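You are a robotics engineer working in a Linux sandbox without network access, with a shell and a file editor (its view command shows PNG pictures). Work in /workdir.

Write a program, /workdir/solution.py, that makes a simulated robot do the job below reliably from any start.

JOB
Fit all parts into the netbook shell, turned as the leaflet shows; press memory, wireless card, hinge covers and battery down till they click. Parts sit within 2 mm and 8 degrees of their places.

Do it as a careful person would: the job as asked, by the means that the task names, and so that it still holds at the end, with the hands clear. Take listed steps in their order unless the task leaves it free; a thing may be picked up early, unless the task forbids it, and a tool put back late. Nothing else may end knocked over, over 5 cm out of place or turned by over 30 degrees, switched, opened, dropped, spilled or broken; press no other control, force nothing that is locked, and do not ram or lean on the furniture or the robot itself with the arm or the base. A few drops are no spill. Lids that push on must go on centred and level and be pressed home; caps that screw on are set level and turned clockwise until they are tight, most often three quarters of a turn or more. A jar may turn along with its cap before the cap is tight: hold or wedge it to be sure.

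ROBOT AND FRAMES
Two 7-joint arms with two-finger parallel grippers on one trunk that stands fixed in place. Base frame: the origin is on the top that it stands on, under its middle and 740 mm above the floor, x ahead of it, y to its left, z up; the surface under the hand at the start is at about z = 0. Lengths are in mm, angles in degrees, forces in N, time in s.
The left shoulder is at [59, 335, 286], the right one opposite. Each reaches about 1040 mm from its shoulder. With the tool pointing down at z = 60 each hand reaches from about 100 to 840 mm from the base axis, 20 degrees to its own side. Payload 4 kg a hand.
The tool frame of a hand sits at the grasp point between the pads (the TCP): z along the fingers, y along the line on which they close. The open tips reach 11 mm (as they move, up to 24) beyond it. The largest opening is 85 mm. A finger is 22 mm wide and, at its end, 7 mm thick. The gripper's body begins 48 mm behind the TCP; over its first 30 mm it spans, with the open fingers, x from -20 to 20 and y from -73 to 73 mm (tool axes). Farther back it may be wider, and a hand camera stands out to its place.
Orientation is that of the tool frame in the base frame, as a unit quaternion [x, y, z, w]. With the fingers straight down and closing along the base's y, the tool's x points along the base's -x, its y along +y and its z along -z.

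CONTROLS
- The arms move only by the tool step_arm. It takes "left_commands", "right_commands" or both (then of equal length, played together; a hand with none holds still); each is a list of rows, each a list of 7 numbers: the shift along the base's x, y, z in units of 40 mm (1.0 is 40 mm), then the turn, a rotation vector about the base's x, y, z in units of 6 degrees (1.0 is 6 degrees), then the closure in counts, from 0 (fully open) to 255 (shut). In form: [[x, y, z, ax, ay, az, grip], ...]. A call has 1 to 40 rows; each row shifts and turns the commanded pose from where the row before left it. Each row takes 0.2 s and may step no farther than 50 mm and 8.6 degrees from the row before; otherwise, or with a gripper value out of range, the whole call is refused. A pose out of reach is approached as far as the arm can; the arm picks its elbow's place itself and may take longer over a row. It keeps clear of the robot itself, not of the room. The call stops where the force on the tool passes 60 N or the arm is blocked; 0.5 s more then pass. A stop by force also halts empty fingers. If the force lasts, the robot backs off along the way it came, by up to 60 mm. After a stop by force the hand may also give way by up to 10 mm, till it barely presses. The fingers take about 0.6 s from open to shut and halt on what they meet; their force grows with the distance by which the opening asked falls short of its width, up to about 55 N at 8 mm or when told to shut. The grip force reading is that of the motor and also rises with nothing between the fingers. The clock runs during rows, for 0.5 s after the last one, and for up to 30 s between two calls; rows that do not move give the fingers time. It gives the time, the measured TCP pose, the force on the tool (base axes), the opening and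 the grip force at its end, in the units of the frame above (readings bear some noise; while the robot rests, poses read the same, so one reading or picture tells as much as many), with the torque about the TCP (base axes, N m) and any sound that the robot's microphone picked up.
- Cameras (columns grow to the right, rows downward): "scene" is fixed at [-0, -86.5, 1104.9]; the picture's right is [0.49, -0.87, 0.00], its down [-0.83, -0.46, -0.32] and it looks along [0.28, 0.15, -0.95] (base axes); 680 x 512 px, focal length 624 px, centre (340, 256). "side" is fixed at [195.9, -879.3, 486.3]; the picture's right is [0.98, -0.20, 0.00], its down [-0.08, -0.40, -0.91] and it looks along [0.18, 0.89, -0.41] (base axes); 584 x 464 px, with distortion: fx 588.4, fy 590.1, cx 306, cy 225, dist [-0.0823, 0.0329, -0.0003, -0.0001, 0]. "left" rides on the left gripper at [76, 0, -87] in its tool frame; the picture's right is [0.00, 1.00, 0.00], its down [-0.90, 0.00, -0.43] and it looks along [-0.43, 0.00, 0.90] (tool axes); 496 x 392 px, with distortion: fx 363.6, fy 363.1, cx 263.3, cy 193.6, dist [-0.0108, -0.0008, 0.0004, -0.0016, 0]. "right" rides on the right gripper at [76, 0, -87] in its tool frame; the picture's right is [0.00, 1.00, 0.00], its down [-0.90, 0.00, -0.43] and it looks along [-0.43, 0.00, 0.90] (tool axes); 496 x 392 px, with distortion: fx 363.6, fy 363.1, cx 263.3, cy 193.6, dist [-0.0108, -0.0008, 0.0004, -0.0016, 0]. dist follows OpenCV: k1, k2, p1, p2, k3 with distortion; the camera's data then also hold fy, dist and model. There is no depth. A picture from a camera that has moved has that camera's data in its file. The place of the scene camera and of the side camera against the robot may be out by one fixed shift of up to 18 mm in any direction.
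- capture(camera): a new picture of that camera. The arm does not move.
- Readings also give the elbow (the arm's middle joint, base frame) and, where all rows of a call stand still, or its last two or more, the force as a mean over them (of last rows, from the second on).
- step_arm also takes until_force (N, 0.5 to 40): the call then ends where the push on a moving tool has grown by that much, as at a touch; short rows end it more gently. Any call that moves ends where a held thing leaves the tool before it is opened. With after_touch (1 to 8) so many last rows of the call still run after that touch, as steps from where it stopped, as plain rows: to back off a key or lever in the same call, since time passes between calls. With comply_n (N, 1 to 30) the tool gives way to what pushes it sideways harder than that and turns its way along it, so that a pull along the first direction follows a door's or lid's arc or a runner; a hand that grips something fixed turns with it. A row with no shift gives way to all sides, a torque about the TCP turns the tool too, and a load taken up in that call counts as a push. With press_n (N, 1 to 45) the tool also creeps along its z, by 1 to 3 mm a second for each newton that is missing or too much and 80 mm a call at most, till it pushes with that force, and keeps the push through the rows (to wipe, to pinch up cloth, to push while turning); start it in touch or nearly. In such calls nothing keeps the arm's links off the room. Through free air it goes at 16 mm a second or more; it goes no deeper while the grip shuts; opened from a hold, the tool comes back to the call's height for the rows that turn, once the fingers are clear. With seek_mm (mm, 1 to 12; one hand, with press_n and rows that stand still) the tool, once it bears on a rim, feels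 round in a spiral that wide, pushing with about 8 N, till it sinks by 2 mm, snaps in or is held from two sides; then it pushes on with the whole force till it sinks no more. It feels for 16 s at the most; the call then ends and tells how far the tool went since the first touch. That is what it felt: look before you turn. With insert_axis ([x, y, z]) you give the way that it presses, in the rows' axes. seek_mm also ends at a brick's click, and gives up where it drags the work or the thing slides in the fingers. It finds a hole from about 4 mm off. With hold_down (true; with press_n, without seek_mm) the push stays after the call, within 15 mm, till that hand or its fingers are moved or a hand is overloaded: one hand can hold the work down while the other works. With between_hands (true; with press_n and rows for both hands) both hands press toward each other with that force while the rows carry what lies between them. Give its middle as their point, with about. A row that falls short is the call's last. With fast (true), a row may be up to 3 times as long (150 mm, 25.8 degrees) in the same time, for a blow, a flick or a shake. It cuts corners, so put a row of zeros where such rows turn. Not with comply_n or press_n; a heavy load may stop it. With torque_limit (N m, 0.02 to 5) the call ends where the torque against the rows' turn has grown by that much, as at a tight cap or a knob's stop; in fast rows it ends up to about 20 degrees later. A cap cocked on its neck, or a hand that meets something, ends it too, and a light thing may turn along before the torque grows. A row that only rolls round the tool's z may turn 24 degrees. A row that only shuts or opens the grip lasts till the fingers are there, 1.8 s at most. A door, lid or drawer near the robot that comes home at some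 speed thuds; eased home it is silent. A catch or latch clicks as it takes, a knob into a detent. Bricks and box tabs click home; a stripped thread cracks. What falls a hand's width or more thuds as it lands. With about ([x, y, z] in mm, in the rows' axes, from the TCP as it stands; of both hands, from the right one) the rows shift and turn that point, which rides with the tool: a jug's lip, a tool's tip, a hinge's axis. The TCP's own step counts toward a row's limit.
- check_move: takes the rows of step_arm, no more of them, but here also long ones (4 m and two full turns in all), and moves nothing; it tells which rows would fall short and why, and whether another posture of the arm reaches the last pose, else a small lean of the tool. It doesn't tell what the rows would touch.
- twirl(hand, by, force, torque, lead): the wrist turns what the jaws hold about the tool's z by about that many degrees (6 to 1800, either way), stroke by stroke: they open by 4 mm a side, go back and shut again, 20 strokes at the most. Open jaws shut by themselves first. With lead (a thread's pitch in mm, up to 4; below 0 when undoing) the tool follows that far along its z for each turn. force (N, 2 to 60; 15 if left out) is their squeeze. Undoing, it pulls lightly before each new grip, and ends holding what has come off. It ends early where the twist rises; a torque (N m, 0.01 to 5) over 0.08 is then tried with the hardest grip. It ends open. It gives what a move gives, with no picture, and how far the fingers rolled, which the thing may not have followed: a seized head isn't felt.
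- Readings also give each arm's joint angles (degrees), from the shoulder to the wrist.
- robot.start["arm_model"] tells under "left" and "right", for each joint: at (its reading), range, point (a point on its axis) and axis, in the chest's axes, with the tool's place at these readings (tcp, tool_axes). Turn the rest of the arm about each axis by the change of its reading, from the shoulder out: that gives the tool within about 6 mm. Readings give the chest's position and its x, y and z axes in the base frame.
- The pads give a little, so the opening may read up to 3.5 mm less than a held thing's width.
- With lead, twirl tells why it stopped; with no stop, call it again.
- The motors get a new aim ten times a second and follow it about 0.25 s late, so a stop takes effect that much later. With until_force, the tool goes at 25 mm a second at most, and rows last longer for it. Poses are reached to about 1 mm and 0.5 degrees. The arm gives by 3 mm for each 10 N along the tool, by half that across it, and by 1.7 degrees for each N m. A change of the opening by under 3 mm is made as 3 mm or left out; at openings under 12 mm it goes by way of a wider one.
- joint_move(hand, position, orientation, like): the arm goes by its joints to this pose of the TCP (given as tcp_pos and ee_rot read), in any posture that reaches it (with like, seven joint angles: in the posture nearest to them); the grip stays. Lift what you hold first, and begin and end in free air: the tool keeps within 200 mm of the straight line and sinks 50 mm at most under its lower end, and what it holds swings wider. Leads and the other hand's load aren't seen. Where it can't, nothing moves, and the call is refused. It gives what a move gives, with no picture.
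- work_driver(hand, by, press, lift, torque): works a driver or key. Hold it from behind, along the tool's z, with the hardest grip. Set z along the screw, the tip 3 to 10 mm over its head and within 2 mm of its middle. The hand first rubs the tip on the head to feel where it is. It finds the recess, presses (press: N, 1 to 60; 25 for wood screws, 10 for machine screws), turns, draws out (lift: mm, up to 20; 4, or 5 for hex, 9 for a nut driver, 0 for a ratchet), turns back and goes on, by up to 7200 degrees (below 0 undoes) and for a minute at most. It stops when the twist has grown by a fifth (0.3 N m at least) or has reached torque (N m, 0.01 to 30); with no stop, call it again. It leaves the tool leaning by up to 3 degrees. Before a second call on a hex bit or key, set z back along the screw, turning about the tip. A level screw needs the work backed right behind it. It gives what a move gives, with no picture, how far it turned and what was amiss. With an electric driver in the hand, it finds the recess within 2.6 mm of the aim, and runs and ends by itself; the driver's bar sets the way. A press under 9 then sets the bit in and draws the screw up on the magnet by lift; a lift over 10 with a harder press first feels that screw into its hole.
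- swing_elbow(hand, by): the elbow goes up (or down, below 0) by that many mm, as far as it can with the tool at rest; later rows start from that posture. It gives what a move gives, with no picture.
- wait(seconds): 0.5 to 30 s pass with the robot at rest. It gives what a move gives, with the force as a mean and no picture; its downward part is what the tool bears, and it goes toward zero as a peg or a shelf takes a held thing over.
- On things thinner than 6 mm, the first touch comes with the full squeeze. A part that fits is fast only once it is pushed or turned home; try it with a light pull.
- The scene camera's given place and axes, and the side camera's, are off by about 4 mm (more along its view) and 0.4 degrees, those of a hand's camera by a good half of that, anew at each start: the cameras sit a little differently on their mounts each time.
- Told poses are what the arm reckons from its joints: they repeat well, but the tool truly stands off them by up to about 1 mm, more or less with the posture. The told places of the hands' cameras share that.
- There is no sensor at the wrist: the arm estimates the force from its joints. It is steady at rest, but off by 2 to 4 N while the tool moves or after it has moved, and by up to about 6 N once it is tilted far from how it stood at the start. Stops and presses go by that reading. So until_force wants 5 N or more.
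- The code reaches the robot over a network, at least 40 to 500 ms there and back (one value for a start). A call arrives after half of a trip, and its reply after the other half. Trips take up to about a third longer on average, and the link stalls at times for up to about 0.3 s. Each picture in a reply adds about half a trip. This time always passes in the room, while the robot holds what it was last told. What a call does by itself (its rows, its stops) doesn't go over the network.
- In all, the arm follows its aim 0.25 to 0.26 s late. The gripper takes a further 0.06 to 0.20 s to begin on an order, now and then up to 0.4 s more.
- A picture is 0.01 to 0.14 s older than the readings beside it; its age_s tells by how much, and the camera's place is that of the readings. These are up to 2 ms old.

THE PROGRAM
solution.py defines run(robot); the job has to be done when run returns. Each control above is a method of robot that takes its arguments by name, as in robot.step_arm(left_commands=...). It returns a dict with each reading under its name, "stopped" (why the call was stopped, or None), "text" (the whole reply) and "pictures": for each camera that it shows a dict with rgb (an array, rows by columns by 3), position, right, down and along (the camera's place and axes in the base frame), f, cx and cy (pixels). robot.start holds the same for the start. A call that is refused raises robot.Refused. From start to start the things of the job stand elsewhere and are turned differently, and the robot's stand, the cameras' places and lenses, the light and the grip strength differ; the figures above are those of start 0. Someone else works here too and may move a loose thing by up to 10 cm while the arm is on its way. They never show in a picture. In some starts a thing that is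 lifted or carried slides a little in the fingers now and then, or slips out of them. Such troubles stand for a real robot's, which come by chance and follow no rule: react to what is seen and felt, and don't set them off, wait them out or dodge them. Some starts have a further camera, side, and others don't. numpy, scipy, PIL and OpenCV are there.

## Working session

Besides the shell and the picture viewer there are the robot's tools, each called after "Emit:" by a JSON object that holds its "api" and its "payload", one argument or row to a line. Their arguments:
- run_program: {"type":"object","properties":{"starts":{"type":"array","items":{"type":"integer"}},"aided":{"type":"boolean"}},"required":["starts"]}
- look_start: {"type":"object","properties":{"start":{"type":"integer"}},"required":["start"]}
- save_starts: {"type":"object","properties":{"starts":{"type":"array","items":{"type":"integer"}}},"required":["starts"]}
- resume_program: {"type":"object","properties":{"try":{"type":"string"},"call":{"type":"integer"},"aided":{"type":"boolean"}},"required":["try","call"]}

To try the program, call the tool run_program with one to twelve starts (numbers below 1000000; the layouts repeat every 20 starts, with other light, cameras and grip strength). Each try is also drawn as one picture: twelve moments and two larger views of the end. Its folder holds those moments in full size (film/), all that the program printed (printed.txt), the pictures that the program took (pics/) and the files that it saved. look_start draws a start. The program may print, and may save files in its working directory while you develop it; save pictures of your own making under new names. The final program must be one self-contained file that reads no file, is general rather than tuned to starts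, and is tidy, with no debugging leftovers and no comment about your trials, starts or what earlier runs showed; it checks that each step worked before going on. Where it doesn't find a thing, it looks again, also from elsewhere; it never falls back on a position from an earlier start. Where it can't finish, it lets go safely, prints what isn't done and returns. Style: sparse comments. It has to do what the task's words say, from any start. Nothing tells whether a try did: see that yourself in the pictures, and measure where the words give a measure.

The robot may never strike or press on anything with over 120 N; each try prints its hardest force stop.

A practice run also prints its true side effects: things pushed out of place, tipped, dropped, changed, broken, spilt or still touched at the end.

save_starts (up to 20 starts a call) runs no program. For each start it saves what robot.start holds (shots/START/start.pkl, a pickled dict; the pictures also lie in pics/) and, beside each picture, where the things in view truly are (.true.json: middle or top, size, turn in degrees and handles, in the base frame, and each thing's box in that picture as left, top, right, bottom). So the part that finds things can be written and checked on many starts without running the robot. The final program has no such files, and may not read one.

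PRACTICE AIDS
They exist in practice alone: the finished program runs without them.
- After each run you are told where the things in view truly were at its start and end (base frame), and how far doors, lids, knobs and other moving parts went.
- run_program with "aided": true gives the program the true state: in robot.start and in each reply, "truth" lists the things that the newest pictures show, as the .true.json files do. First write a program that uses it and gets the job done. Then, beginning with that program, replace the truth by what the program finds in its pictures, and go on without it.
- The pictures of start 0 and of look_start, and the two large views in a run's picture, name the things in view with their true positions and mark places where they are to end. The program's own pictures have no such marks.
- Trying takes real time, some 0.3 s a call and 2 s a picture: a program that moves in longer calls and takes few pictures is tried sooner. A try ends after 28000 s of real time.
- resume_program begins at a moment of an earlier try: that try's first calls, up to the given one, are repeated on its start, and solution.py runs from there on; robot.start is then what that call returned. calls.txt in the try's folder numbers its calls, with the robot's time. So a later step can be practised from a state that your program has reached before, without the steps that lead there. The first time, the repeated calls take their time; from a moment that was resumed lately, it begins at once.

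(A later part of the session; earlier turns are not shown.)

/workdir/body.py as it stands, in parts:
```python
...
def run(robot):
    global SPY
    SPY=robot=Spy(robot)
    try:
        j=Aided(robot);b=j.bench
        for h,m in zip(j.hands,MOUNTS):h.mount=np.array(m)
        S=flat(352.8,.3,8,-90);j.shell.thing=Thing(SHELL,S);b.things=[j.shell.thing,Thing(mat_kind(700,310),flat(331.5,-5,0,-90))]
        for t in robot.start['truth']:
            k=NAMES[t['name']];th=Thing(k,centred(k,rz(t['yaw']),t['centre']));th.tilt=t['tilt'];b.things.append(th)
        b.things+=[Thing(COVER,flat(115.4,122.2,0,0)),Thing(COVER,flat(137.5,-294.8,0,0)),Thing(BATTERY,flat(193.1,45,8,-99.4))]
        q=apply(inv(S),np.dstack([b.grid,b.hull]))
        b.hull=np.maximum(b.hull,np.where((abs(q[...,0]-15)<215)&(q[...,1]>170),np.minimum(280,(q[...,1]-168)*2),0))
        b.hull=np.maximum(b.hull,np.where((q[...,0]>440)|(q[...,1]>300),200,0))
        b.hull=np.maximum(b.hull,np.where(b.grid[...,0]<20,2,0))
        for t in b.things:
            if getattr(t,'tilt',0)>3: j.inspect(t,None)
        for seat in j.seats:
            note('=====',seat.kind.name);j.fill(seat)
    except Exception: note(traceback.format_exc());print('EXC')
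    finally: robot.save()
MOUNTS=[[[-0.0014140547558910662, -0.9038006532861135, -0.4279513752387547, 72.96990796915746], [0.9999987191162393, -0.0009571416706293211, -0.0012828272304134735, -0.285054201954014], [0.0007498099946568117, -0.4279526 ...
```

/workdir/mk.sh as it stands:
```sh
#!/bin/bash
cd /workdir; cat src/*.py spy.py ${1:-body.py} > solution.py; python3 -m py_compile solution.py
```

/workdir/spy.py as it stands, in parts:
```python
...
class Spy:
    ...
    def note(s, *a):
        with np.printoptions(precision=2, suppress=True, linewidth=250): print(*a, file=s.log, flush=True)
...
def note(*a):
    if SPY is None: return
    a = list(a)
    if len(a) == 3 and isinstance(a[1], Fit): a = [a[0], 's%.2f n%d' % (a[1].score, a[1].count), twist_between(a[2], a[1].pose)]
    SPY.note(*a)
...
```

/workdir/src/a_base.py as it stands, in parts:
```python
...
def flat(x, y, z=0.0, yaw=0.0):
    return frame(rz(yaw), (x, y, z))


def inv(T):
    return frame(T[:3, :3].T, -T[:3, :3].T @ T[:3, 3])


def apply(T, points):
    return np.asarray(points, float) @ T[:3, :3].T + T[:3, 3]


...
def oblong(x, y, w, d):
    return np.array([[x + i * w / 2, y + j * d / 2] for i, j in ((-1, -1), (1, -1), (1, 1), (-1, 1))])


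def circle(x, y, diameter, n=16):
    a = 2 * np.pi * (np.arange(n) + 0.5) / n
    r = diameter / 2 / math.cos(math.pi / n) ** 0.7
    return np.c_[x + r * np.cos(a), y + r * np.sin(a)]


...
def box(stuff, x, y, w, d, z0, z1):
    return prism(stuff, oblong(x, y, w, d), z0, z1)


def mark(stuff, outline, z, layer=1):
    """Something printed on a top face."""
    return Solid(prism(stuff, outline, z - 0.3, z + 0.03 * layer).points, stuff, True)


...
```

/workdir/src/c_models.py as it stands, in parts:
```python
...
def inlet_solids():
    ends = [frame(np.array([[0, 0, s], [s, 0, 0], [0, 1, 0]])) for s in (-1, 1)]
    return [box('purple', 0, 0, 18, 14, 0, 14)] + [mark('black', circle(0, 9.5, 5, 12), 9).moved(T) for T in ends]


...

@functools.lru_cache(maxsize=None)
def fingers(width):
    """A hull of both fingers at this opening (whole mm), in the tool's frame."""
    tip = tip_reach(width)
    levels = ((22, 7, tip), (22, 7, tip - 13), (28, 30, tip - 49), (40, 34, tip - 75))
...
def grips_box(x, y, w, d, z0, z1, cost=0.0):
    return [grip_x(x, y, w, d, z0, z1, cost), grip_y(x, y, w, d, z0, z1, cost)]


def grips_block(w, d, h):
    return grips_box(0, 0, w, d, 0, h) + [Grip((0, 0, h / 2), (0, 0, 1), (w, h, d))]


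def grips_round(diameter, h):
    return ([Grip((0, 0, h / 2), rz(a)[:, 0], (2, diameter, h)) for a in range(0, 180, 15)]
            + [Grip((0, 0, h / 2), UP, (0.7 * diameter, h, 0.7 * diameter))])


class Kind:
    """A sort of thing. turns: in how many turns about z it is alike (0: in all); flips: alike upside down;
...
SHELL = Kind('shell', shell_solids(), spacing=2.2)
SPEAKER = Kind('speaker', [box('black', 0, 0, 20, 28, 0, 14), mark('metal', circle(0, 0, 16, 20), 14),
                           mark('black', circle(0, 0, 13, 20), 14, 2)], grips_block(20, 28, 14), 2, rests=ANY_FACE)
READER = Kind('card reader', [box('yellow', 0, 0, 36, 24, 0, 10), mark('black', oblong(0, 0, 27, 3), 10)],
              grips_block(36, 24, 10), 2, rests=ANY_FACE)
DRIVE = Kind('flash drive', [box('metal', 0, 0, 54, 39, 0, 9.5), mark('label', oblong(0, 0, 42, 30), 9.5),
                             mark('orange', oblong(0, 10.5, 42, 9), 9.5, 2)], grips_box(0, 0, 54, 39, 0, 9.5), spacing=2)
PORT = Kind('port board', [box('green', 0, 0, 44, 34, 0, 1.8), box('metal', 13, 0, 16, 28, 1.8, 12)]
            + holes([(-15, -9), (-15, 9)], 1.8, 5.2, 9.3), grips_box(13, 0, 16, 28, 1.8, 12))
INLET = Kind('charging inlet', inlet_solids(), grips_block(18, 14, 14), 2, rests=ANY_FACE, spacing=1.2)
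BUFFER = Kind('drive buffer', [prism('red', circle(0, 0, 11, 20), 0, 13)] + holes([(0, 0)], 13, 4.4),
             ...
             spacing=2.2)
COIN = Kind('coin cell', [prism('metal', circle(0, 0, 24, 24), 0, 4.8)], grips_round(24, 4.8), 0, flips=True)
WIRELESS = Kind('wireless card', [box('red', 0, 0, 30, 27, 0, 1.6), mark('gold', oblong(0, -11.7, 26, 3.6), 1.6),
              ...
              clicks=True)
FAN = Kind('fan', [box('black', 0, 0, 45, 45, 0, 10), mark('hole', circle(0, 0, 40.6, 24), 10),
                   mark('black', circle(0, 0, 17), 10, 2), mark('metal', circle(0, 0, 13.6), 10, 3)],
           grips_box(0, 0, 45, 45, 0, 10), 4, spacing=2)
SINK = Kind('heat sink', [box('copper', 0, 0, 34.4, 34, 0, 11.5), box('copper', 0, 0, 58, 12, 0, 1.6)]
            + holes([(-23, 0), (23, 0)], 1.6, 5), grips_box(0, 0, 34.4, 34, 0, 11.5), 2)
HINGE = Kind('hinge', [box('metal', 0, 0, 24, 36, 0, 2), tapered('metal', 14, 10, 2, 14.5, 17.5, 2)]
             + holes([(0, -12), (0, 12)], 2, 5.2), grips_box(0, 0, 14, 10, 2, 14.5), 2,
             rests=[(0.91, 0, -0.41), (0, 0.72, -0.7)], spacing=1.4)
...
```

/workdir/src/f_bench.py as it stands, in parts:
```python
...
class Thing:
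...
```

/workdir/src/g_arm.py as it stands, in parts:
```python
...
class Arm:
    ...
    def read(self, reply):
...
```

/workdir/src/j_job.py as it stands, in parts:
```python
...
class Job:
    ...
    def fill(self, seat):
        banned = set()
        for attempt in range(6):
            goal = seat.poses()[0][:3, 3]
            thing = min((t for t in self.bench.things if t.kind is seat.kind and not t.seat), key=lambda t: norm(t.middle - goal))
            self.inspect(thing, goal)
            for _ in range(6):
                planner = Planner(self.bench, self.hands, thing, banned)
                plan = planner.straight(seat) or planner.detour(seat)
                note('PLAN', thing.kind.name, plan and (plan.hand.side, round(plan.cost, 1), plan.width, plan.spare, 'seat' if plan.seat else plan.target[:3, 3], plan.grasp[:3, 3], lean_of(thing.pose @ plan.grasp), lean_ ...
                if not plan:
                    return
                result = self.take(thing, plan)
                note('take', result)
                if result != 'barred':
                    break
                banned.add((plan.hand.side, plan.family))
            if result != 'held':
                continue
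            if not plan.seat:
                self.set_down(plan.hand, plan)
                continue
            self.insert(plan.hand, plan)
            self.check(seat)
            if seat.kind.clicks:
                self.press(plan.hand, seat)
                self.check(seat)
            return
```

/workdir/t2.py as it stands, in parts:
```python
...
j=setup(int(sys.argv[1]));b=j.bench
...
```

```bash
cd /workdir && python3 - <<'EOF'
import re
p='src/c_models.py';s=open(p).read()
s=s.replace("box('purple', 0, 0, 18, 14, 0, 14)] + [mark('black', circle(0, 9.5, 5, 12), 9)","box('purple', 0, 0, 18, 14, 0, 15)] + [mark('black', circle(0, 10.3, 5, 12), 9)")
s=s.replace("grips_block(18, 14, 14)","grips_block(18, 14, 15)")
s=s.replace("""[box('black', 0, 0, 20, 28, 0, 14), mark('metal', circle(0, 0, 16, 20), 14),
                           mark('black', circle(0, 0, 13, 20), 14, 2)], grips_block(20, 28, 14)""","""[box('black', 0, 0, 20, 28, 0, 15), mark('metal', circle(0, 0, 16, 20), 15),
                           mark('black', circle(0, 0, 13, 20), 15, 2)], grips_block(20, 28, 15)""")
s=s.replace("""[box('yellow', 0, 0, 36, 24, 0, 10), mark('black', oblong(0, 0, 27, 3), 10)],
              grips_block(36, 24, 10)""","""[box('yellow', 0, 0, 36, 24, 0, 10.7), mark('black', oblong(0, 0, 27, 3), 10.7)],
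              grips_block(36, 24, 10.7)""")
s=s.replace("""0, 9.5), mark('label', oblong(0, 0, 42, 30), 9.5),
                             mark('orange', oblong(0, 10.5, 42, 9), 9.5, 2)], grips_box(0, 0, 54, 39, 0, 9.5)""","""0, 10), mark('label', oblong(0, 0, 42, 30), 10),
                             mark('orange', oblong(0, 10.5, 42, 9), 10, 2)], grips_box(0, 0, 54, 39, 0, 10)""")
s=s.replace("""[box('black', 0, 0, 45, 45, 0, 10), mark('hole', circle(0, 0, 40.6, 24), 10),
                   mark('black', circle(0, 0, 17), 10, 2), mark('metal', circle(0, 0, 13.6), 10, 3)],
           grips_box(0, 0, 45, 45, 0, 10)""","""[box('black', 0, 0, 45, 45, 0, 10.6), mark('hole', circle(0, 0, 40.6, 24), 10.6),
                   mark('black', circle(0, 0, 17), 10.6, 2), mark('metal', circle(0, 0, 13.6), 10.6, 3)],
           grips_box(0, 0, 45, 45, 0, 10.6)""")
s=s.replace("34.4, 34, 0, 11.5","34.4, 34, 0, 12").replace("circle(0, 0, 24, 24), 0, 4.8)], grips_round(24, 4.8)","circle(0, 0, 24, 24), 0, 5)], grips_round(24, 5)")
s=s.replace("2, 14.5, 17.5, 2)","2, 15, 18, 2)").replace("14, 10, 2, 14.5)","14, 10, 2, 15)")
s=s.replace("""

@functools.lru_cache(maxsize=None)
def mat_kind""","""STRIP = Kind('foam strip', [box('grey', 0, 0, 60, 8, 0, 7)], turns=2)


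@functools.lru_cache(maxsize=None)
def mat_kind""")
open(p,'w').write(s)
p='body.py';s=open(p).read()
s=s.replace("        q=apply(inv(S)","""        b.things+=[Thing(STRIP,flat(419.4,297,8,0)),Thing(STRIP,flat(419.7,213.4,8,0))]
        j.seats=j.seats[8:]
        q=apply(inv(S)""")
s=s.replace("if getattr(t,'tilt',0)>3: j.inspect","if getattr(t,'tilt',0)>3 and t.kind is HINGE: j.inspect")
s=s.replace("""            note('=====',seat.kind.name);j.fill(seat)""","""            note('=====',seat.kind.name)
            try: j.fill(seat)
            except Exception: note(traceback.format_exc());print('EXC')""")
open(p,'w').write(s)
p='src/j_job.py';s=open(p).read()
s=s.replace("""            if result != 'held':
                continue""","""            if result != 'held':
                banned.add((plan.hand.side, plan.family))
                continue""")
s=s.replace("for attempt in range(6):\n            goal","for attempt in range(4):\n            goal")
open(p,'w').write(s)
EOF
cat t2.py; ./mk.sh
```

```text
exec(open('/workdir/solution.py').read())
np.set_printoptions(precision=1,suppress=True,linewidth=170)
import json,sys
class R: pass
def setup(st):
    r=R();r.start=pickle.load(open(f'shots/{st}/start.pkl','rb'));r.start['truth']=json.load(open(f'shots/{st}/pics/000_scene.true.json'))['things']
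    j=Job(r);b=j.bench
    coin=[t for t in r.start['truth'] if t['name']=='coin cell'][0]
    S=flat(*coin['centre'][:2],8,coin['yaw'])@flat(315,157)
    j.shell.thing=Thing(SHELL,S);b.things=[j.shell.thing,Thing(mat_kind(700,310),S@flat(5,-21,-8))]
    for t in r.start['truth']:
        k=NAMES[t['name']];th=Thing(k,centred(k,rz(t['yaw'])@turn([t['tilt'] if t['tilt']>60 else 0,0,0]),t['centre']));b.things.append(th)
    b.things+=[Thing(COVER,S@flat(-122,-237,-8)),Thing(COVER,S@flat(200,-215,-8)),Thing(BATTERY,S@flat(-45,-160,0,-9))]
    q=apply(inv(S),np.dstack([b.grid,b.hull]))
    b.hull=np.maximum(b.hull,np.where((abs(q[...,0]-15)<215)&(q[...,1]>170),np.minimum(280,(q[...,1]-168)*2),0))
    return j
j=setup(int(sys.argv[1]));b=j.bench
for seat in j.seats:
    th=[t for t in b.things if t.kind is seat.kind and not t.seat][0]
    for it in range(3):
        t0=time.time();P=Planner(b,j.hands,th,set());p=P.straight(seat) or P.detour(seat)
        if not p: print(seat.kind.name,'NONE');break
        tips=apply(p.grasp,[0,0,tip_reach(p.width)])
        print('%-14s %.1fs %s c%.1f w%.0f sp%.1f'%(seat.kind.name,time.time()-t0,p.hand.side[0],p.cost,p.width,p.spare),'tips',tips,'y',p.grasp[:3,1],'lean %.0f %.0f'%(lean_of(th.pose@p.grasp),lean_of(p.target@p.grasp)),'' if p.seat else ('detour',p.target[:3,3],tilt_of(p.target)))
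        if p.seat:break
        th.pose=lying(th.kind,rz(yaw_of(p.target)),apply(p.target,th.kind.model.middle)*[1,1,0]+[0,0,8]) if tilt_of(p.target)<30 else p.target
    th.pose=seat.poses()[0];th.seat=seat;seat.thing=th
```

Emit:
{"api": "run_program", "payload": {
  "starts": [0],
  "aided": true
}}

```text
start 0: the program ran to its end; ended at 994 s after 635 calls; force stops 0; side effects: none; picture: runs/008_start0/film.png
truly, at the start (base frame, mm): green main board middle [451.0, 347.0, 16.0], turned -20.0 degrees; coin cell middle [196.0, 315.0, 18.0], turned -90.0 degrees; copper heat sink middle [415.0, 186.0, 14.0], turned 170.0 degrees; flat fan middle [327.0, 321.0, 14.0], turned -101.0 degrees; port board middle [409.0, -254.0, 19.0], turned -136.0 degrees; flash drive middle [436.0, -205.0, 13.0], turned -94.0 degrees; card reader middle [351.0, -198.0, 14.0], turned -110.0 degrees; charging inlet middle [339.0, -298.0, 16.0], turned -108.0 degrees; netbook speaker middle [126.0, 272.0, 8.0], turned -176.0 degrees; drive buffer middle [462.0, -327.0, 15.0], turned 0.0 degrees; lid hinge middle [483.0, 7.0, 14.0], turned 2.0 degrees; netbook speaker middle [44.0, 83.0, 8.0], turned -50.0 degrees; drive buffer middle [492.0, -363.0, 7.0], turned -107.0 degrees; lid hinge middle [274.0, -279.0, 17.0], turned 80.0 degrees; blue memory module middle [256.0, 290.0, 17.0], turned -90.0 degrees; wireless card middle [259.0, 200.0, 17.0], turned -84.0 degrees
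truly, at the end (base frame, mm): green main board middle [349.0, 54.0, 22.0], turned -89.0 degrees; coin cell middle [325.0, 86.0, 20.0], turned -96.0 degrees; copper heat sink middle [366.0, 77.0, 23.0], turned 91.0 degrees; flat fan middle [367.0, -51.0, 17.0], turned -90.0 degrees; port board middle [409.0, -254.0, 19.0], turned -136.0 degrees; flash drive middle [436.0, -205.0, 13.0], turned -94.0 degrees; card reader middle [351.0, -198.0, 14.0], turned -110.0 degrees; charging inlet middle [339.0, -298.0, 16.0], turned -108.0 degrees; netbook speaker middle [126.0, 272.0, 8.0], turned -176.0 degrees; drive buffer middle [462.0, -327.0, 15.0], turned 0.0 degrees; lid hinge middle [419.0, 115.0, 20.0], turned 91.0 degrees; netbook speaker middle [44.0, 83.0, 8.0], turned -50.0 degrees; drive buffer middle [492.0, -363.0, 7.0], turned -107.0 degrees; lid hinge middle [421.0, -113.0, 20.0], turned 90.0 degrees; blue memory module middle [270.0, 263.0, 15.0], turned -96.0 degrees; wireless card middle [249.0, 202.0, 16.0], turned -84.0 degrees
EXC
```

```bash
cd /workdir && grep -v "^  #" runs/008_start0/log.txt | grep -v "^shell\|^in hand\|^base\|^all\|^pregrasp" | cut -c1-170
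```

```text
inspect hinge s0.57 n436 [-4.81 -0.03  1.74  1.22 32.61 -0.71]
===== main board
inspect main board s0.60 n1000 [ 0.31  1.   -1.53  0.18 -0.03 -0.31]
PLAN main board ('left', np.float64(9.1), 16, 4.0, 'seat', array([-62.  ,   0.  ,  29.45]), 0.17955435394915753, 0.0)
at grasp [-0.04  0.01 -0.19  0.02  0.05  0.08]
take held
off [ 0.39 -0.46  0.19] [0.49 0.5  0.46]
off [-0.7   0.17 -0.23] [1.42 0.56 0.41]
off [-0.02  0.26  0.05] [0.41 0.54 0.47]
off [ 0.48 -0.25  0.46] [0.6  0.34 0.68]
off [-0.13  0.18 -0.39] [0.26 0.25 0.47]
down [ 0.15 -0.3   0.27] [-0.6  1.   6.8]
CHECK main board s0.59 n1000 [ 0.38  0.12  0.27  0.17 -0.01 -0.06]
===== coin cell
inspect coin cell s0.69 n121 [ 0.7   0.11 -0.82 -0.36 -1.93  0.08]
PLAN coin cell ('right', np.float64(4.8), 24, 4.0, 'seat', array([ 0.  ,  0.  , 26.33]), 1.967239720977119, 0.23694819219966234)
at grasp [ 0.04  0.19  0.34 -0.24  0.16 -0.39]
take lost
inspect coin cell s0.71 n124 [-0.57 -3.65  0.65  2.28  0.04 -0.4 ]
PLAN coin cell ('right', np.float64(6.9), 24, 4.0, 'seat', array([-0.75, -0.75, 27.93]), 9.271690866993879, 11.149699308405218)
at grasp [ 0.2  -0.49 -0.    0.18  0.26  0.3 ]
take lost
inspect coin cell s0.17 n124 [-2.66  3.92 -0.48 -1.91 -0.24 -1.36]
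PLAN coin cell ('right', np.float64(4.8), 24, 4.0, 'seat', array([ 0.  ,  0.  , 26.33]), 1.5332522200455685, 0.23694819219966234)
take lost
inspect coin cell s0.72 n118 [-2.61  1.87  0.07 -1.2   0.47  0.18]
PLAN coin cell ('right', np.float64(4.9), 24, 4.0, 'seat', array([ 0.  ,  0.  , 26.33]), 1.8309019650238838, 0.23694819219966234)
at grasp [ 0.34  0.34  0.62 -0.04  0.01 -0.01]
take held
off [ 0.35 -0.1  -0.27] [0.36 0.18 0.61]
off [ 0.06  0.33 -0.41] [0.07 0.33 0.49]
down [-0.19  0.44  1.08] [ 1.1 -0.8  6.4]
CHECK coin cell s0.85 n100 [ 0.24  0.21 -0.7   1.67  0.19 -0.24]
===== wireless card
inspect wireless card s0.74 n409 [ 0.72 -0.13 -0.92 -0.56  0.08 -0.22]
PLAN wireless card ('right', np.float64(5.8), 15, 4.0, 'seat', array([ 0. ,  2. , 26.5]), 0.5628764224988458, 0.1055572877669988)
at grasp [ 0.12 -0.34 -0.63  0.19  0.36 -0.14]
take lost
inspect wireless card s0.76 n365 [-0.73 -3.32  0.3  -0.26 -0.17 -0.3 ]
PLAN wireless card ('right', np.float64(5.9), 20, 4.0, 'seat', array([ 0.  ,  2.  , 26.35]), 0.6275084929792172, 0.1055572877669988)
at grasp [-0.12 -0.41 -1.41 -0.01  0.03 -0.03]
take lost
inspect wireless card s0.75 n365 [-0.29  0.07 -0.19  1.25 -0.4   0.01]
PLAN wireless card ('right', np.float64(6.3), 20, 4.0, 'seat', array([ 0.  ,  2.  , 26.35]), 0.8516089123859842, 0.1055572877669988)
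at grasp [-0.11  0.84 -1.34  0.28 -0.15 -0.05]
take lost
inspect wireless card s0.74 n366 [-0.6   0.41  0.32 -0.6   0.32  0.73]
PLAN wireless card ('right', np.float64(7.5), 15, 4.0, 'seat', array([ 0. ,  2. , 26.5]), 0.5528366689603388, 0.1055572877669988)
at grasp [ 0.5  -0.11 -0.23 -0.22 -0.04 -0.15]
take lost
===== memory module
inspect memory module s0.76 n830 [ 0.88 -0.11  0.08 -0.36 -0.11 -0.2 ]
PLAN memory module ('right', np.float64(2.7), 30, 4.0, 'seat', array([ 0.  ,  0.  , 22.66]), 0.3751567316972739, 0.1055572877669988)
at grasp [ 0.03  0.26  0.28 -0.03  0.04  0.24]
take held
Traceback (most recent call last):
  File "solution.py", line 1454, in run
    try: j.fill(seat)
         ~~~~~~^^^^^^
  File "solution.py", line 1379, in fill
    self.check(seat)
    ~~~~~~~~~~^^^^^^
  File "solution.py", line 1347, in check
    views = [self.glance(thing.middle, 150 + thing.kind.model.radius)]
                         ^^^^^^^^^^^^
AttributeError: 'NoneType' object has no attribute 'middle'

===== fan
inspect fan s0.62 n475 [ 0.62  0.06 -0.54  0.33  0.26 -0.19]
PLAN fan ('right', np.float64(3.7), 45, 4.0, 'seat', array([ 0.  ,  0.  , 25.93]), 0.42121549281617376, 0.11352183198559374)
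at grasp [-0.2   0.11  0.44 -0.07 -0.07 -0.04]
take held
off [ 0.02  0.47 -0.28] [0.07 0.53 0.43]
off [ 0.23 -0.03  0.36] [0.42 0.21 0.6 ]
off [-0.16  0.08 -0.17] [0.18 0.09 0.32]
down [0.07 0.55 0.94] [ 1.5 -0.7  6.6]
CHECK fan s0.55 n432 [-0.28  0.1   0.35  0.77 -0.64  0.15]
===== heat sink
inspect heat sink s0.65 n344 [-0.02  0.36  0.11 -0.01  0.45 -0.05]
PLAN heat sink ('right', np.float64(1.9), 34, 4.0, 'seat', array([ 0.  ,  0.  , 30.72]), 0.4458151746632666, 0.015253533341706316)
at grasp [-0.05 -0.02 -0.23  0.32  0.08  0.11]
take held
off [ 0.28  0.05 -0.03] [0.45 0.2  0.18]
off [-0.2  -0.19 -0.42] [0.29 0.24 0.5 ]
off [0.1  0.07 0.32] [0.15 0.1  0.39]
down [-0.17  0.02 -0.58] [0.7 0.7 1.9]
CHECK heat sink s0.61 n318 [ 0.16 -0.08 -0.27 -0.02 -0.01  0.5 ]
===== hinge
inspect hinge s0.60 n421 [ 0.56 -1.15 -0.55 -0.89  0.19 -1.81]
PLAN hinge ('right', np.float64(8.1), 10, 4.0, array([317.5, 177.5,   8. ]), array([-11.71,   0.  ,  29.63]), 1.208807517607255, 33.75)
at grasp [-0.08 -0.09  0.22  0.16 -0.32  0.24]
take held
inspect hinge s0.70 n457 [-0.49 -0.32 -1.51  0.44 -0.54 -0.04]
PLAN hinge ('right', np.float64(1.3), 10, 4.0, 'seat', array([ 0.,  0., 33.]), 0.6142058425236598, 0.096240411040867)
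at grasp [ 0.43  0.34  0.18 -0.13 -0.3   0.02]
take held
off [ 0.2   0.62 -0.01] [0.26 0.69 0.16]
off [ 0.14 -0.11 -0.23] [0.15 0.16 0.27]
down [ 0.15 -0.   -0.32] [2.  1.9 3. ]
CHECK hinge s0.48 n393 [ 0.11 -0.12  0.19 -0.22  0.37  0.07]
===== hinge
inspect hinge s0.60 n344 [ 0.53 -0.12 -0.15 -0.52 -1.74  0.15]
PLAN hinge ('left', np.float64(2.1), 10, 4.0, 'seat', array([ 0.,  0., 33.]), 1.8193487493773262, 0.04818592160688695)
at grasp [-0.14 -0.01  0.11 -0.01  0.32  0.26]
take held
off [ 0.08 -0.12 -0.47] [0.11 0.2  0.58]
down [0.38 0.05 0.53] [-0.7  1.6  6.6]
CHECK hinge s0.54 n383 [ 0.12 -0.21  0.13 -0.04  2.45  0.28]
===== hinge cover
inspect hinge cover s0.50 n201 [-1.39  0.77 -1.82  6.32  0.37 97.84]
PLAN hinge cover ('right', np.float64(1.2), 19, 4.0, 'seat', array([ 0.  ,  0.  , 32.36]), 5.589108117321558, 0.3971713118783953)
at grasp [-0.04 -0.28  0.11 -0.17 -0.38 -0.  ]
take held
off [-0.01 -0.45 -0.05] [0.43 0.58 0.44]
off [ 0.16 -0.1   0.53] [0.29 0.12 0.64]
down [ 0.77  0.66 15.65] [2.2 0.  1.1]
off [0.28 0.31 0.75] [0.48 0.32 0.92]
off [ 0.29 -0.39  0.21] [0.32 0.43 0.25]
off [-0.18  0.05 -0.27] [0.29 0.14 0.36]
down [0.05 0.27 7.73] [ 2.5 -0.8  1.9]
off [-0.76  0.71  0.69] [0.77 0.73 0.71]
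off [ 0.32  0.28 -0.22] [0.46 0.37 0.28]
off [-0.34  0.09 -0.17] [0.44 0.17 0.23]
off [ 0.25 -0.6   0.26] [0.37 0.66 0.38]
off [-0.02 -0.22 -0.53] [0.07 0.26 0.55]
down [ 0.14 -0.3   7.47] [1.2 1.1 2.2]
CHECK hinge cover s0.60 n202 [-0.5  -0.1   1.07  1.53 -0.33  1.83]
press 0.5772486104988204 [2.3 0.3 4.5]
press 0.6772486104988218 [ 1.9 -0.6  7.8]
press 0.5772486104988204 [ 1.1 -1.7  9.8]
press 0.3772486104988175 [ 1.5 -1.6 12.4]
press -0.8227513895011782 [ 0.3 -1.8 15.3]
press -0.9227513895011796 [-1.2 -4.2 19.3]
press -0.9227513895011796 [-0.8 -4.2 22.1]
press -1.022751389501181 [-2.  -4.3 25.3]
press -1.022751389501181 [-2.9 -5.2 28.6]
CHECK hinge cover s0.47 n258 [-0.26 -0.01  1.49  3.46 -0.77  0.83]
===== hinge cover
inspect hinge cover s0.59 n159 [-0.47  1.05 -2.07  5.84  9.38 93.24]
PLAN hinge cover ('left', np.float64(7.9), 19, 4.0, 'seat', array([ 0.  , -9.75, 32.53]), 32.226577645559246, 22.54231148872202)
take barred
PLAN hinge cover ('right', np.float64(10.7), 19, 4.0, 'seat', array([ 0.  , -9.75, 32.53]), 32.226577645559246, 22.68483595868142)
at grasp [-0.38  0.08  0.62  0.26  0.18 -0.02]
take held
off [-0.13  0.5  -0.51] [0.14 0.53 0.55]
off [0.18 0.08 0.04] [0.19 0.12 0.08]
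down [ 0.17  0.36 14.55] [2.3 0.8 1.8]
off [-0.01  0.06  0.81] [0.05 0.11 0.88]
down [-0.18  0.05  5.94] [ 3.4 -0.4  1. ]
off [-1.76 -0.1   0.65] [1.8  0.13 0.65]
off [ 0.01 -0.06  0.17] [0.05 0.09 0.18]
down [0.41 0.02 5.87] [3.  0.4 3. ]
CHECK hinge cover s0.57 n222 [-0.28  0.35  0.13  3.45  0.62  1.18]
press 1.1167152451666666 [-0.1 -0.7  8.5]
press 1.0167152451666652 [-1.   0.3 10.8]
press 0.8167152451666695 [-1.7 -1.2 15.3]
press 0.7167152451666681 [-2.4 -0.2 19.2]
press 0.5167152451666652 [-2.5 -1.5 23.8]
press -0.6832847548333305 [-4.6 -0.8 26.6]
press -0.6832847548333305 [-5.  -2.  30.8]
press -0.7832847548333319 [-6.  -2.4 35.4]
press -0.7832847548333319 [-6.9 -3.  40. ]
CHECK hinge cover s0.66 n181 [ 0.14  0.19 -0.06  1.62 -2.55  1.39]
===== battery
inspect battery s0.80 n714 [ 0.34  0.1   0.75  0.22  0.08 -0.02]
PLAN battery ('right', np.float64(0.9), 44, 4.0, 'seat', array([ 0.  ,  0.  , 31.08]), 0.2304411854489672, 0.08636819149919006)
at grasp [ 0.38  0.24 -0.07 -0.1  -0.13 -0.23]
take held
off [-0.45 -0.24 -0.72] [0.58 0.26 0.96]
off [ 0.14 -0.07  0.68] [0.18 0.2  1.29]
down [0.03 0.03 2.72] [ 2.8  0.7 -0.6]
off [0.62 0.25 0.42] [0.73 0.3  0.6 ]
off [-0.16 -0.14  0.1 ] [0.21 0.17 0.69]
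down [0.32 0.37 2.35] [ 1.4 -0.4  7.4]
off [ 0.19  0.52 -1.82] [0.32 0.61 2.17]
off [-0.   0.1 -0.8] [0.2  0.15 1.3 ]
down [0.27 0.46 2.96] [ 2.2  0.9 -0.4]
CHECK battery s0.73 n640 [-0.43  0.17  2.18 -0.17  0.03  0.12]
press -0.38980675601867176 [2.  0.3 2.8]
press -0.4898067560186732 [ 1.1 -0.9  7.6]
press -0.5898067560186746 [ 1.7 -1.5 11.7]
press -0.689806756018676 [ 1.4 -1.6 13.4]
press -0.689806756018676 [ 0.2 -2.6 17.3]
press -0.7898067560186703 [-0.8 -3.5 21.1]
press -1.689806756018676 [-1.3 -4.7 23.2]
press -1.689806756018676 [-3.  -5.8 27.1]
press -1.689806756018676 [-2.6 -5.8 30.3]
CHECK battery s0.76 n638 [-0.09  0.1   1.   -0.05  0.04  0.02]
```

View /workdir/runs/008_start0/film.png

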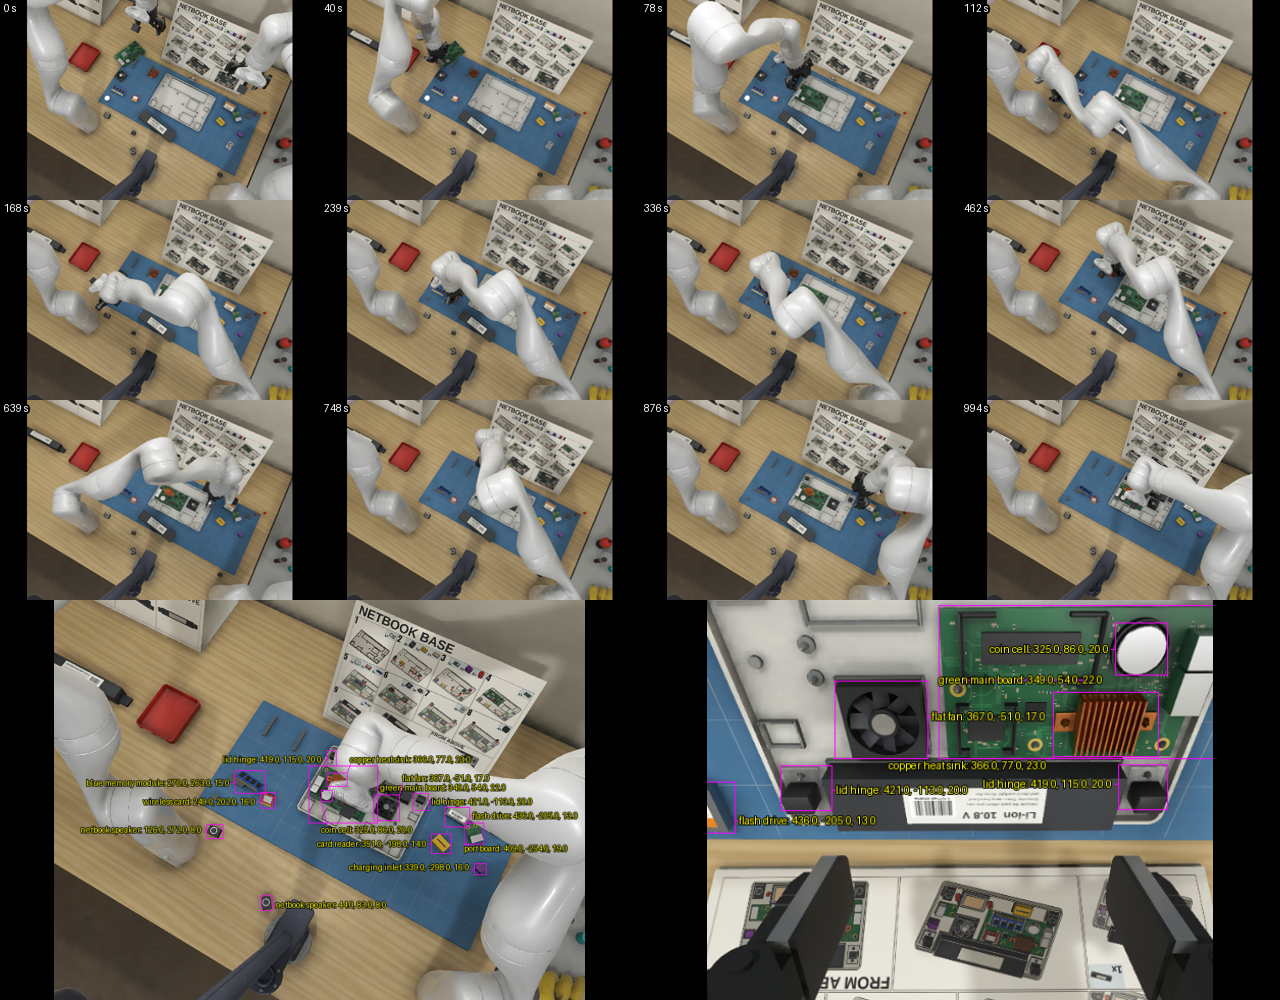

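```bash
cd /workdir && awk '/===== coin/,/===== fan/' runs/008_start0/log.txt | grep -v "check every\| pic \|^shell\|^in hand\|^base\|^all" | sed 's/q \[[^]]*\]//' | cut -c1-230 | grep -v "g1 " | head -150
```

```text
===== coin cell
inspect coin cell s0.69 n121 [ 0.7   0.11 -0.82 -0.36 -1.93  0.08]
PLAN coin cell ('right', np.float64(4.8), 24, 4.0, 'seat', array([ 0.  ,  0.  , 26.33]), 1.967239720977119, 0.23694819219966234)
  #61 t112 step r 20 g160 [196.3, 318.4, 71.7] F [1.7, 0.5, 0.3] w 31.7 0.0   
pregrasp s0.72 n70 [ 0.16 -0.23 -0.85  0.32  0.77  0.09]
  #64 t115 step r 5 g160 [196.3, 315.6, 44.2] F [2.3, -0.6, 0.6] w 31.7 0.1   
  #65 t117 step r 4 g160 [196.4, 315.6, 40.7] F [3.0, -1.0, 0.4] w 31.7 0.0  {'until_force': 8} 
  #66 t118 step r 2 g160 [196.5, 315.6, 40.8] F [3.0, -1.0, 0.6] w 31.7 0.1  {'until_force': 8} 
at grasp [ 0.04  0.19  0.34 -0.24  0.16 -0.39]
  #67 t120 step r 1 g202 [195.8, 316.0, 42.6] F [1.1, -0.7, 3.9] w 17.6 1.1   
  #68 t121 step r 1 g202 [195.9, 316.0, 42.6] F [0.9, -0.4, 4.1] w 17.6 1.3   
  #69 t122 step r 1 g160 [196.2, 315.4, 41.2] F [3.5, 0.2, 0.5] w 32.0 0.1   
  #70 t123 step r 1 g160 [196.2, 315.6, 41.3] F [3.7, 0.2, 0.6] w 32.0 0.2   
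  #71 t125 step r 5 g160 [196.2, 315.3, 71.2] F [1.7, -0.3, -1.5] w 32.0 0.1   
take lost
  #77 t139 swin r 0 g [203.2, 308.9, 78.5] F [2.3, -1.2, 0.2] w 85.1 0.1  {'hand': 'right', 'by': 39.92834134543514} 
inspect coin cell s0.71 n124 [-0.57 -3.65  0.65  2.28  0.04 -0.4 ]
PLAN coin cell ('right', np.float64(6.9), 24, 4.0, 'seat', array([-0.75, -0.75, 27.93]), 9.271690866993879, 11.149699308405218)
  #80 t142 step r 4 g160 [194.0, 314.8, 72.3] F [2.7, -1.2, 0.0] w 31.7 0.0   
pregrasp s0.57 n70 [ 0.4   0.13  0.27 -0.05 -0.49  0.04]
  #83 t144 step r 5 g160 [191.0, 315.6, 50.0] F [2.1, 0.2, 2.9] w 31.7 0.1   
  #84 t146 step r 5 g160 [192.4, 316.3, 50.5] F [1.2, -0.4, 0.9] w 31.7 0.0   
  #85 t148 step r 5 g160 [191.5, 315.9, 50.7] F [1.6, -0.2, -0.4] w 31.7 0.0   
  #86 t150 step r 5 g160 [191.4, 317.2, 43.1] F [2.2, -0.2, 2.3] w 31.7 0.1  {'until_force': 8} 
at grasp [ 0.2  -0.49 -0.    0.18  0.26  0.3 ]
  #87 t152 step r 1 g202 [191.7, 317.8, 45.1] F [3.0, 0.3, 5.0] w 17.6 0.1   
  #88 t153 step r 1 g202 [191.7, 317.8, 45.2] F [3.1, 0.1, 5.0] w 17.6 0.3   
  #89 t154 step r 1 g160 [190.8, 317.2, 42.9] F [0.9, 0.0, 3.0] w 31.7 0.0   
  #90 t155 step r 1 g160 [190.9, 317.3, 43.1] F [0.9, 0.1, 3.0] w 31.7 0.2   
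  #91 t157 step r 5 g160 [193.9, 313.7, 73.2] F [1.4, 0.2, 0.7] w 31.7 0.0   
take lost
inspect coin cell s0.17 n124 [-2.66  3.92 -0.48 -1.91 -0.24 -1.36]
PLAN coin cell ('right', np.float64(4.8), 24, 4.0, 'seat', array([ 0.  ,  0.  , 26.33]), 1.5332522200455685, 0.23694819219966234)
  #99 t172 step r 10 g160 [196.0, 320.2, 71.6] F [1.0, -0.9, 1.5] w 32.3 0.1   
  #100 t174 swin r 0 g [196.1, 321.1, 71.7] F [0.6, -0.8, -0.2] w 32.3 0.1  {'hand': 'right', 'by': 14.127247643085468} 
pregrasp s0.24 n71 [-0.69  0.92 -0.01 -0.31 -0.13  0.08]
take lost
inspect coin cell s0.72 n118 [-2.61  1.87  0.07 -1.2   0.47  0.18]
PLAN coin cell ('right', np.float64(4.9), 24, 4.0, 'seat', array([ 0.  ,  0.  , 26.33]), 1.8309019650238838, 0.23694819219966234)
  #110 t191 step r 22 g160 [199.8, 323.7, 70.3] F [1.6, 0.8, 1.0] w 32.0 0.1   
pregrasp s0.70 n70 [ 0.03 -0.31 -0.56  0.25 -0.1   0.08]
  #113 t194 step r 5 g160 [199.5, 320.7, 43.9] F [1.4, 1.4, 0.3] w 32.0 0.1   
  #114 t195 step r 5 g160 [199.4, 320.9, 43.5] F [1.0, 1.3, 0.1] w 32.0 0.0   
  #115 t197 step r 4 g160 [198.2, 320.5, 40.8] F [2.3, 1.8, 1.2] w 32.0 0.0  {'until_force': 8} 
  #116 t198 step r 2 g160 [199.4, 321.0, 39.8] F [1.8, 2.1, 1.9] w 32.0 0.2  {'until_force': 8} 
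at grasp [ 0.34  0.34  0.62 -0.04  0.01 -0.01]
  #117 t200 step r 1 g202 [199.7, 320.3, 40.1] F [1.9, 2.2, 2.0] w 24.3 32.5   
  #118 t201 step r 1 g202 [199.8, 320.3, 40.0] F [1.5, 2.3, 2.2] w 24.3 32.4   
  #119 t203 step r 6 g202 [199.5, 321.0, 70.3] F [2.9, -0.5, -1.0] w 24.3 32.3   
take held
  #121 t206 step r 9 g202 [321.2, 87.8, 71.0] F [1.3, -0.3, -0.3] w 24.3 32.4   
  #123 t208 step r 5 g202 [321.2, 84.9, 45.7] F [1.7, 0.3, 1.3] w 24.3 32.7   
off [ 0.35 -0.1  -0.27] [0.36 0.18 0.61]
  #125 t210 step r 5 g202 [320.8, 84.8, 45.8] F [2.4, 0.7, 1.4] w 24.3 32.6   
off [ 0.06  0.33 -0.41] [0.07 0.33 0.49]
  #127 t213 step r 5 g202 [320.7, 84.9, 44.1] F [1.1, -0.8, 6.4] w 24.3 32.4  {'until_force': 9} 
down [-0.19  0.44  1.08] [ 1.1 -0.8  6.4]
  #129 t214 step r 1 g202 [320.7, 84.9, 44.1] F [1.1, -0.6, 6.5] w 24.3 32.0   
  #130 t216 step r 1 g173 [320.9, 84.8, 43.7] F [1.5, 1.6, 3.9] w 26.9 0.1   
  #131 t217 step r 1 g173 [320.9, 84.8, 43.7] F [1.3, 1.7, 3.9] w 26.9 0.1   
  #132 t219 step r 5 g173 [320.7, 83.4, 68.0] F [1.8, 0.6, -0.1] w 26.9 0.1   
CHECK coin cell s0.85 n100 [ 0.24  0.21 -0.7   1.67  0.19 -0.24]
===== wireless card
inspect wireless card s0.74 n409 [ 0.72 -0.13 -0.92 -0.56  0.08 -0.22]
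PLAN wireless card ('right', np.float64(5.8), 15, 4.0, 'seat', array([ 0. ,  2. , 26.5]), 0.5628764224988458, 0.1055572877669988)
  #146 t237 step r 7 g187 [262.4, 199.3, 69.1] F [1.5, -0.3, 1.3] w 22.7 0.1   
pregrasp s0.78 n169 [ 0.1  -0.16 -0.25  0.8  -0.18  0.07]
  #149 t239 step r 5 g187 [261.2, 200.0, 43.7] F [2.6, 0.7, 1.7] w 22.7 0.0   
  #150 t241 step r 4 g187 [260.5, 200.3, 41.2] F [-0.3, 0.5, 2.7] w 22.7 0.9  {'until_force': 8} 
  #151 t242 step r 2 g187 [260.8, 200.1, 41.2] F [-0.9, 0.7, 4.3] w 22.7 1.5  {'until_force': 8} 
at grasp [ 0.12 -0.34 -0.63  0.19  0.36 -0.14]
  #152 t244 step r 1 g229 [264.0, 200.4, 43.0] F [2.8, 0.8, 5.2] w 8.0 0.1   
  #153 t245 step r 1 g229 [263.9, 200.4, 43.0] F [2.8, 0.7, 5.8] w 8.0 0.1   
  #154 t247 step r 1 g187 [264.0, 200.3, 43.1] F [2.3, 1.0, 0.3] w 23.0 0.1   
  #155 t248 step r 1 g187 [264.1, 200.5, 43.2] F [2.3, 1.0, 0.3] w 23.0 0.2   
  #156 t250 step r 4 g187 [262.4, 199.6, 70.2] F [2.5, -0.2, -0.5] w 23.0 0.1   
take lost
inspect wireless card s0.76 n365 [-0.73 -3.32  0.3  -0.26 -0.17 -0.3 ]
PLAN wireless card ('right', np.float64(5.9), 20, 4.0, 'seat', array([ 0.  ,  2.  , 26.35]), 0.6275084929792172, 0.1055572877669988)
  #164 t263 step r 26 g172 [259.8, 200.6, 68.9] F [1.3, 0.9, 0.2] w 27.2 0.1   
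pregrasp s0.74 n185 [ 0.11 -0.39 -0.48  0.15  0.2  -0.06]
  #167 t266 step r 5 g172 [257.3, 200.6, 43.9] F [1.5, 1.4, 1.2] w 27.2 0.0   
  #168 t268 step r 4 g172 [257.4, 200.7, 42.2] F [1.8, -0.6, 3.9] w 27.2 0.4  {'until_force': 8} 
  #169 t269 step r 2 g172 [257.5, 200.7, 42.2] F [1.3, -0.1, 5.6] w 27.2 0.1  {'until_force': 8} 
at grasp [-0.12 -0.41 -1.41 -0.01  0.03 -0.03]
  #170 t270 step r 1 g214 [258.4, 200.8, 43.1] F [2.2, -2.1, 6.3] w 12.5 1.7   
  #171 t271 step r 1 g214 [258.4, 200.9, 43.0] F [1.9, -1.9, 6.3] w 12.5 1.7   
  #172 t273 step r 1 g172 [258.2, 200.8, 43.1] F [2.1, -0.4, -0.4] w 28.2 0.1   
  #173 t274 step r 1 g172 [258.2, 200.9, 43.3] F [2.4, -0.7, -0.1] w 28.2 0.0   
  #174 t276 step r 4 g172 [258.6, 199.9, 69.0] F [1.9, -0.4, 1.3] w 28.2 0.0   
take lost
inspect wireless card s0.75 n365 [-0.29  0.07 -0.19  1.25 -0.4   0.01]
PLAN wireless card ('right', np.float64(6.3), 20, 4.0, 'seat', array([ 0.  ,  2.  , 26.35]), 0.8516089123859842, 0.1055572877669988)
  #182 t287 step r 13 g172 [255.9, 202.3, 71.5] F [1.3, -1.4, 0.7] w 27.5 0.0   
pregrasp s0.69 n185 [-0.03 -0.13  0.23 -1.22  0.32  0.02]
  #185 t290 step r 5 g172 [257.3, 201.0, 43.2] F [2.1, 1.1, 0.9] w 27.5 0.0   
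  #186 t291 step r 5 g172 [257.7, 200.5, 43.2] F [2.8, -0.7, 1.2] w 27.5 0.0   
  #187 t293 step r 5 g172 [257.7, 200.9, 44.3] F [2.4, 0.5, 1.5] w 27.5 0.1   
  #188 t295 step r 5 g172 [257.5, 200.1, 43.7] F [2.3, -0.5, 0.4] w 27.5 0.1   
  #189 t297 step r 4 g172 [257.8, 200.5, 42.4] F [2.6, -1.5, 3.8] w 27.5 0.1  {'until_force': 8} 
  #190 t298 step r 2 g172 [257.6, 201.5, 42.0] F [2.4, -2.7, 5.5] w 28.2 1.2  {'until_force': 8} 
at grasp [-0.11  0.84 -1.34  0.28 -0.15 -0.05]
  #191 t300 step r 1 g214 [257.7, 203.4, 43.1] F [1.8, -0.4, 6.2] w 12.8 0.1   
  #192 t301 step r 1 g214 [257.7, 203.3, 43.1] F [1.7, -0.5, 6.1] w 12.8 0.1   
  #193 t302 step r 1 g172 [257.6, 203.2, 43.1] F [2.1, -1.4, 0.6] w 28.2 0.0   
  #194 t303 step r 1 g172 [257.7, 203.2, 43.3] F [2.0, -1.4, 0.2] w 28.2 0.2   
  #195 t305 step r 5 g172 [257.0, 201.3, 68.8] F [2.1, -0.2, 0.9] w 28.2 0.0   
take lost
inspect wireless card s0.74 n366 [-0.6   0.41  0.32 -0.6   0.32  0.73]
PLAN wireless card ('right', np.float64(7.5), 15, 4.0, 'seat', array([ 0. ,  2. , 26.5]), 0.5528366689603388, 0.1055572877669988)
  #203 t319 step r 23 g187 [258.5, 202.4, 71.5] F [2.9, -1.4, 0.4] w 22.4 0.2   
  #204 t321 swin r 0 g [257.7, 202.5, 71.6] F [1.8, 0.7, 1.0] w 22.4 0.0  {'hand': 'right', 'by': 33.02530341051914} 
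pregrasp s0.79 n171 [-0.41 -0.42 -0.88 -0.21 -0.38  0.28]
  #207 t323 step r 5 g187 [259.0, 201.4, 43.7] F [2.3, 0.4, 0.7] w 22.4 0.1   
  #208 t325 step r 5 g187 [257.4, 201.8, 44.2] F [1.6, -0.8, 2.5] w 22.4 0.0   
  #209 t327 step r 5 g187 [257.5, 201.5, 44.6] F [1.5, 0.7, 1.8] w 22.4 0.0   
  #210 t329 step r 5 g187 [259.0, 201.7, 44.3] F [0.0, 0.3, 0.1] w 22.4 0.2   
  #211 t330 step r 4 g187 [258.2, 201.1, 41.5] F [0.6, 0.8, 0.6] w 22.4 0.1  {'until_force': 8} 
at grasp [ 0.5  -0.11 -0.23 -0.22 -0.04 -0.15]
  #212 t332 step r 1 g229 [256.8, 202.0, 45.4] F [-0.8, -2.4, 6.9] w 9.0 25.4   
  #213 t333 step r 1 g229 [256.9, 202.1, 45.5] F [-0.7, -2.3, 6.8] w 9.0 24.4   
  #214 t335 step r 1 g187 [256.9, 202.1, 45.2] F [0.0, -0.5, 0.9] w 22.7 0.0   
  #215 t336 step r 1 g187 [256.9, 202.1, 45.3] F [0.1, -0.3, 0.7] w 22.7 0.0   
  #216 t337 step r 4 g187 [258.4, 202.1, 72.1] F [1.3, 0.6, -0.6] w 22.7 0.1   
take lost
===== memory module
  #220 check right hand would fall short: row 16, 17 (row 16: joint 4 at its end (1 is at the shoulder); short by 2.0 mm and 9.0 degrees; another posture of the arm reaches the last pose)
  #224 t359 swin r 0 g [223.0, 260.7, 83.7] F [1.5, 0.6, 0.0] w 84.8 0.0  {'hand': 'right', 'by': 139.01843716273484} 
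inspect memory module s0.76 n830 [ 0.88 -0.11  0.08 -0.36 -0.11 -0.2 ]
PLAN memory module ('right', np.float64(2.7), 30, 4.0, 'seat', array([ 0.  ,  0.  , 22.66]), 0.3751567316972739, 0.1055572877669988)
  #227 t364 step r 13 g142 [258.0, 290.4, 69.1] F [1.7, 0.3, 0.7] w 38.1 0.0   
  #228 t366 swin r 0 g [258.1, 290.4, 69.4] F [2.9, -0.7, 2.0] w 38.1 0.1  {'hand': 'right', 'by': 60.65372311375066} 
pregrasp s0.71 n385 [-0.31  0.01 -0.73  0.16 -0.28  0.07]
  #231 t370 step r 5 g142 [256.0, 290.6, 41.4] F [2.4, -0.5, 0.0] w 38.1 0.1   
  #232 t372 step r 5 g142 [256.7, 290.5, 40.7] F [1.8, -1.6, 1.1] w 38.1 0.2   
  #233 t373 step r 5 g142 [256.4, 289.7, 40.7] F [1.8, -0.3, 0.7] w 38.1 0.1   
  #234 t375 step r 5 g142 [256.5, 290.2, 41.4] F [0.0, 0.8, 0.2] w 38.1 0.0   
  #235 t377 step r 4 g142 [256.8, 290.1, 37.7] F [1.4, 0.0, 0.8] w 38.1 0.0  {'until_force': 8} 
  #236 t378 step r 2 g142 [256.7, 290.1, 37.8] F [1.3, 0.0, 0.9] w 38.1 0.0  {'until_force': 8} 
at grasp [ 0.03  0.26  0.28 -0.03  0.04  0.24]
  #237 t380 step r 1 g184 [255.9, 290.1, 39.1] F [1.1, -0.7, 4.9] w 30.1 32.3   
  #238 t381 step r 1 g184 [256.0, 290.2, 39.1] F [1.1, 0.1, 3.5] w 30.1 31.9   
  #239 t384 step r 6 g184 [255.6, 289.4, 70.0] F [2.3, 0.5, 0.8] w 30.1 32.3   
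take held
  #241 t386 step r 9 g184 [292.6, 205.6, 70.0] F [3.2, 1.0, 0.1] w 22.7 0.1   ['stopped in row 3 (right hand): the held thing left the tool; the commanded pose is now the measured one']
Traceback (most recent call last):
  File "solution.py", line 1454, in run
    try: j.fill(seat)
         ~~~~~~^^^^^^
  File "solution.py", line 1379, in fill
```

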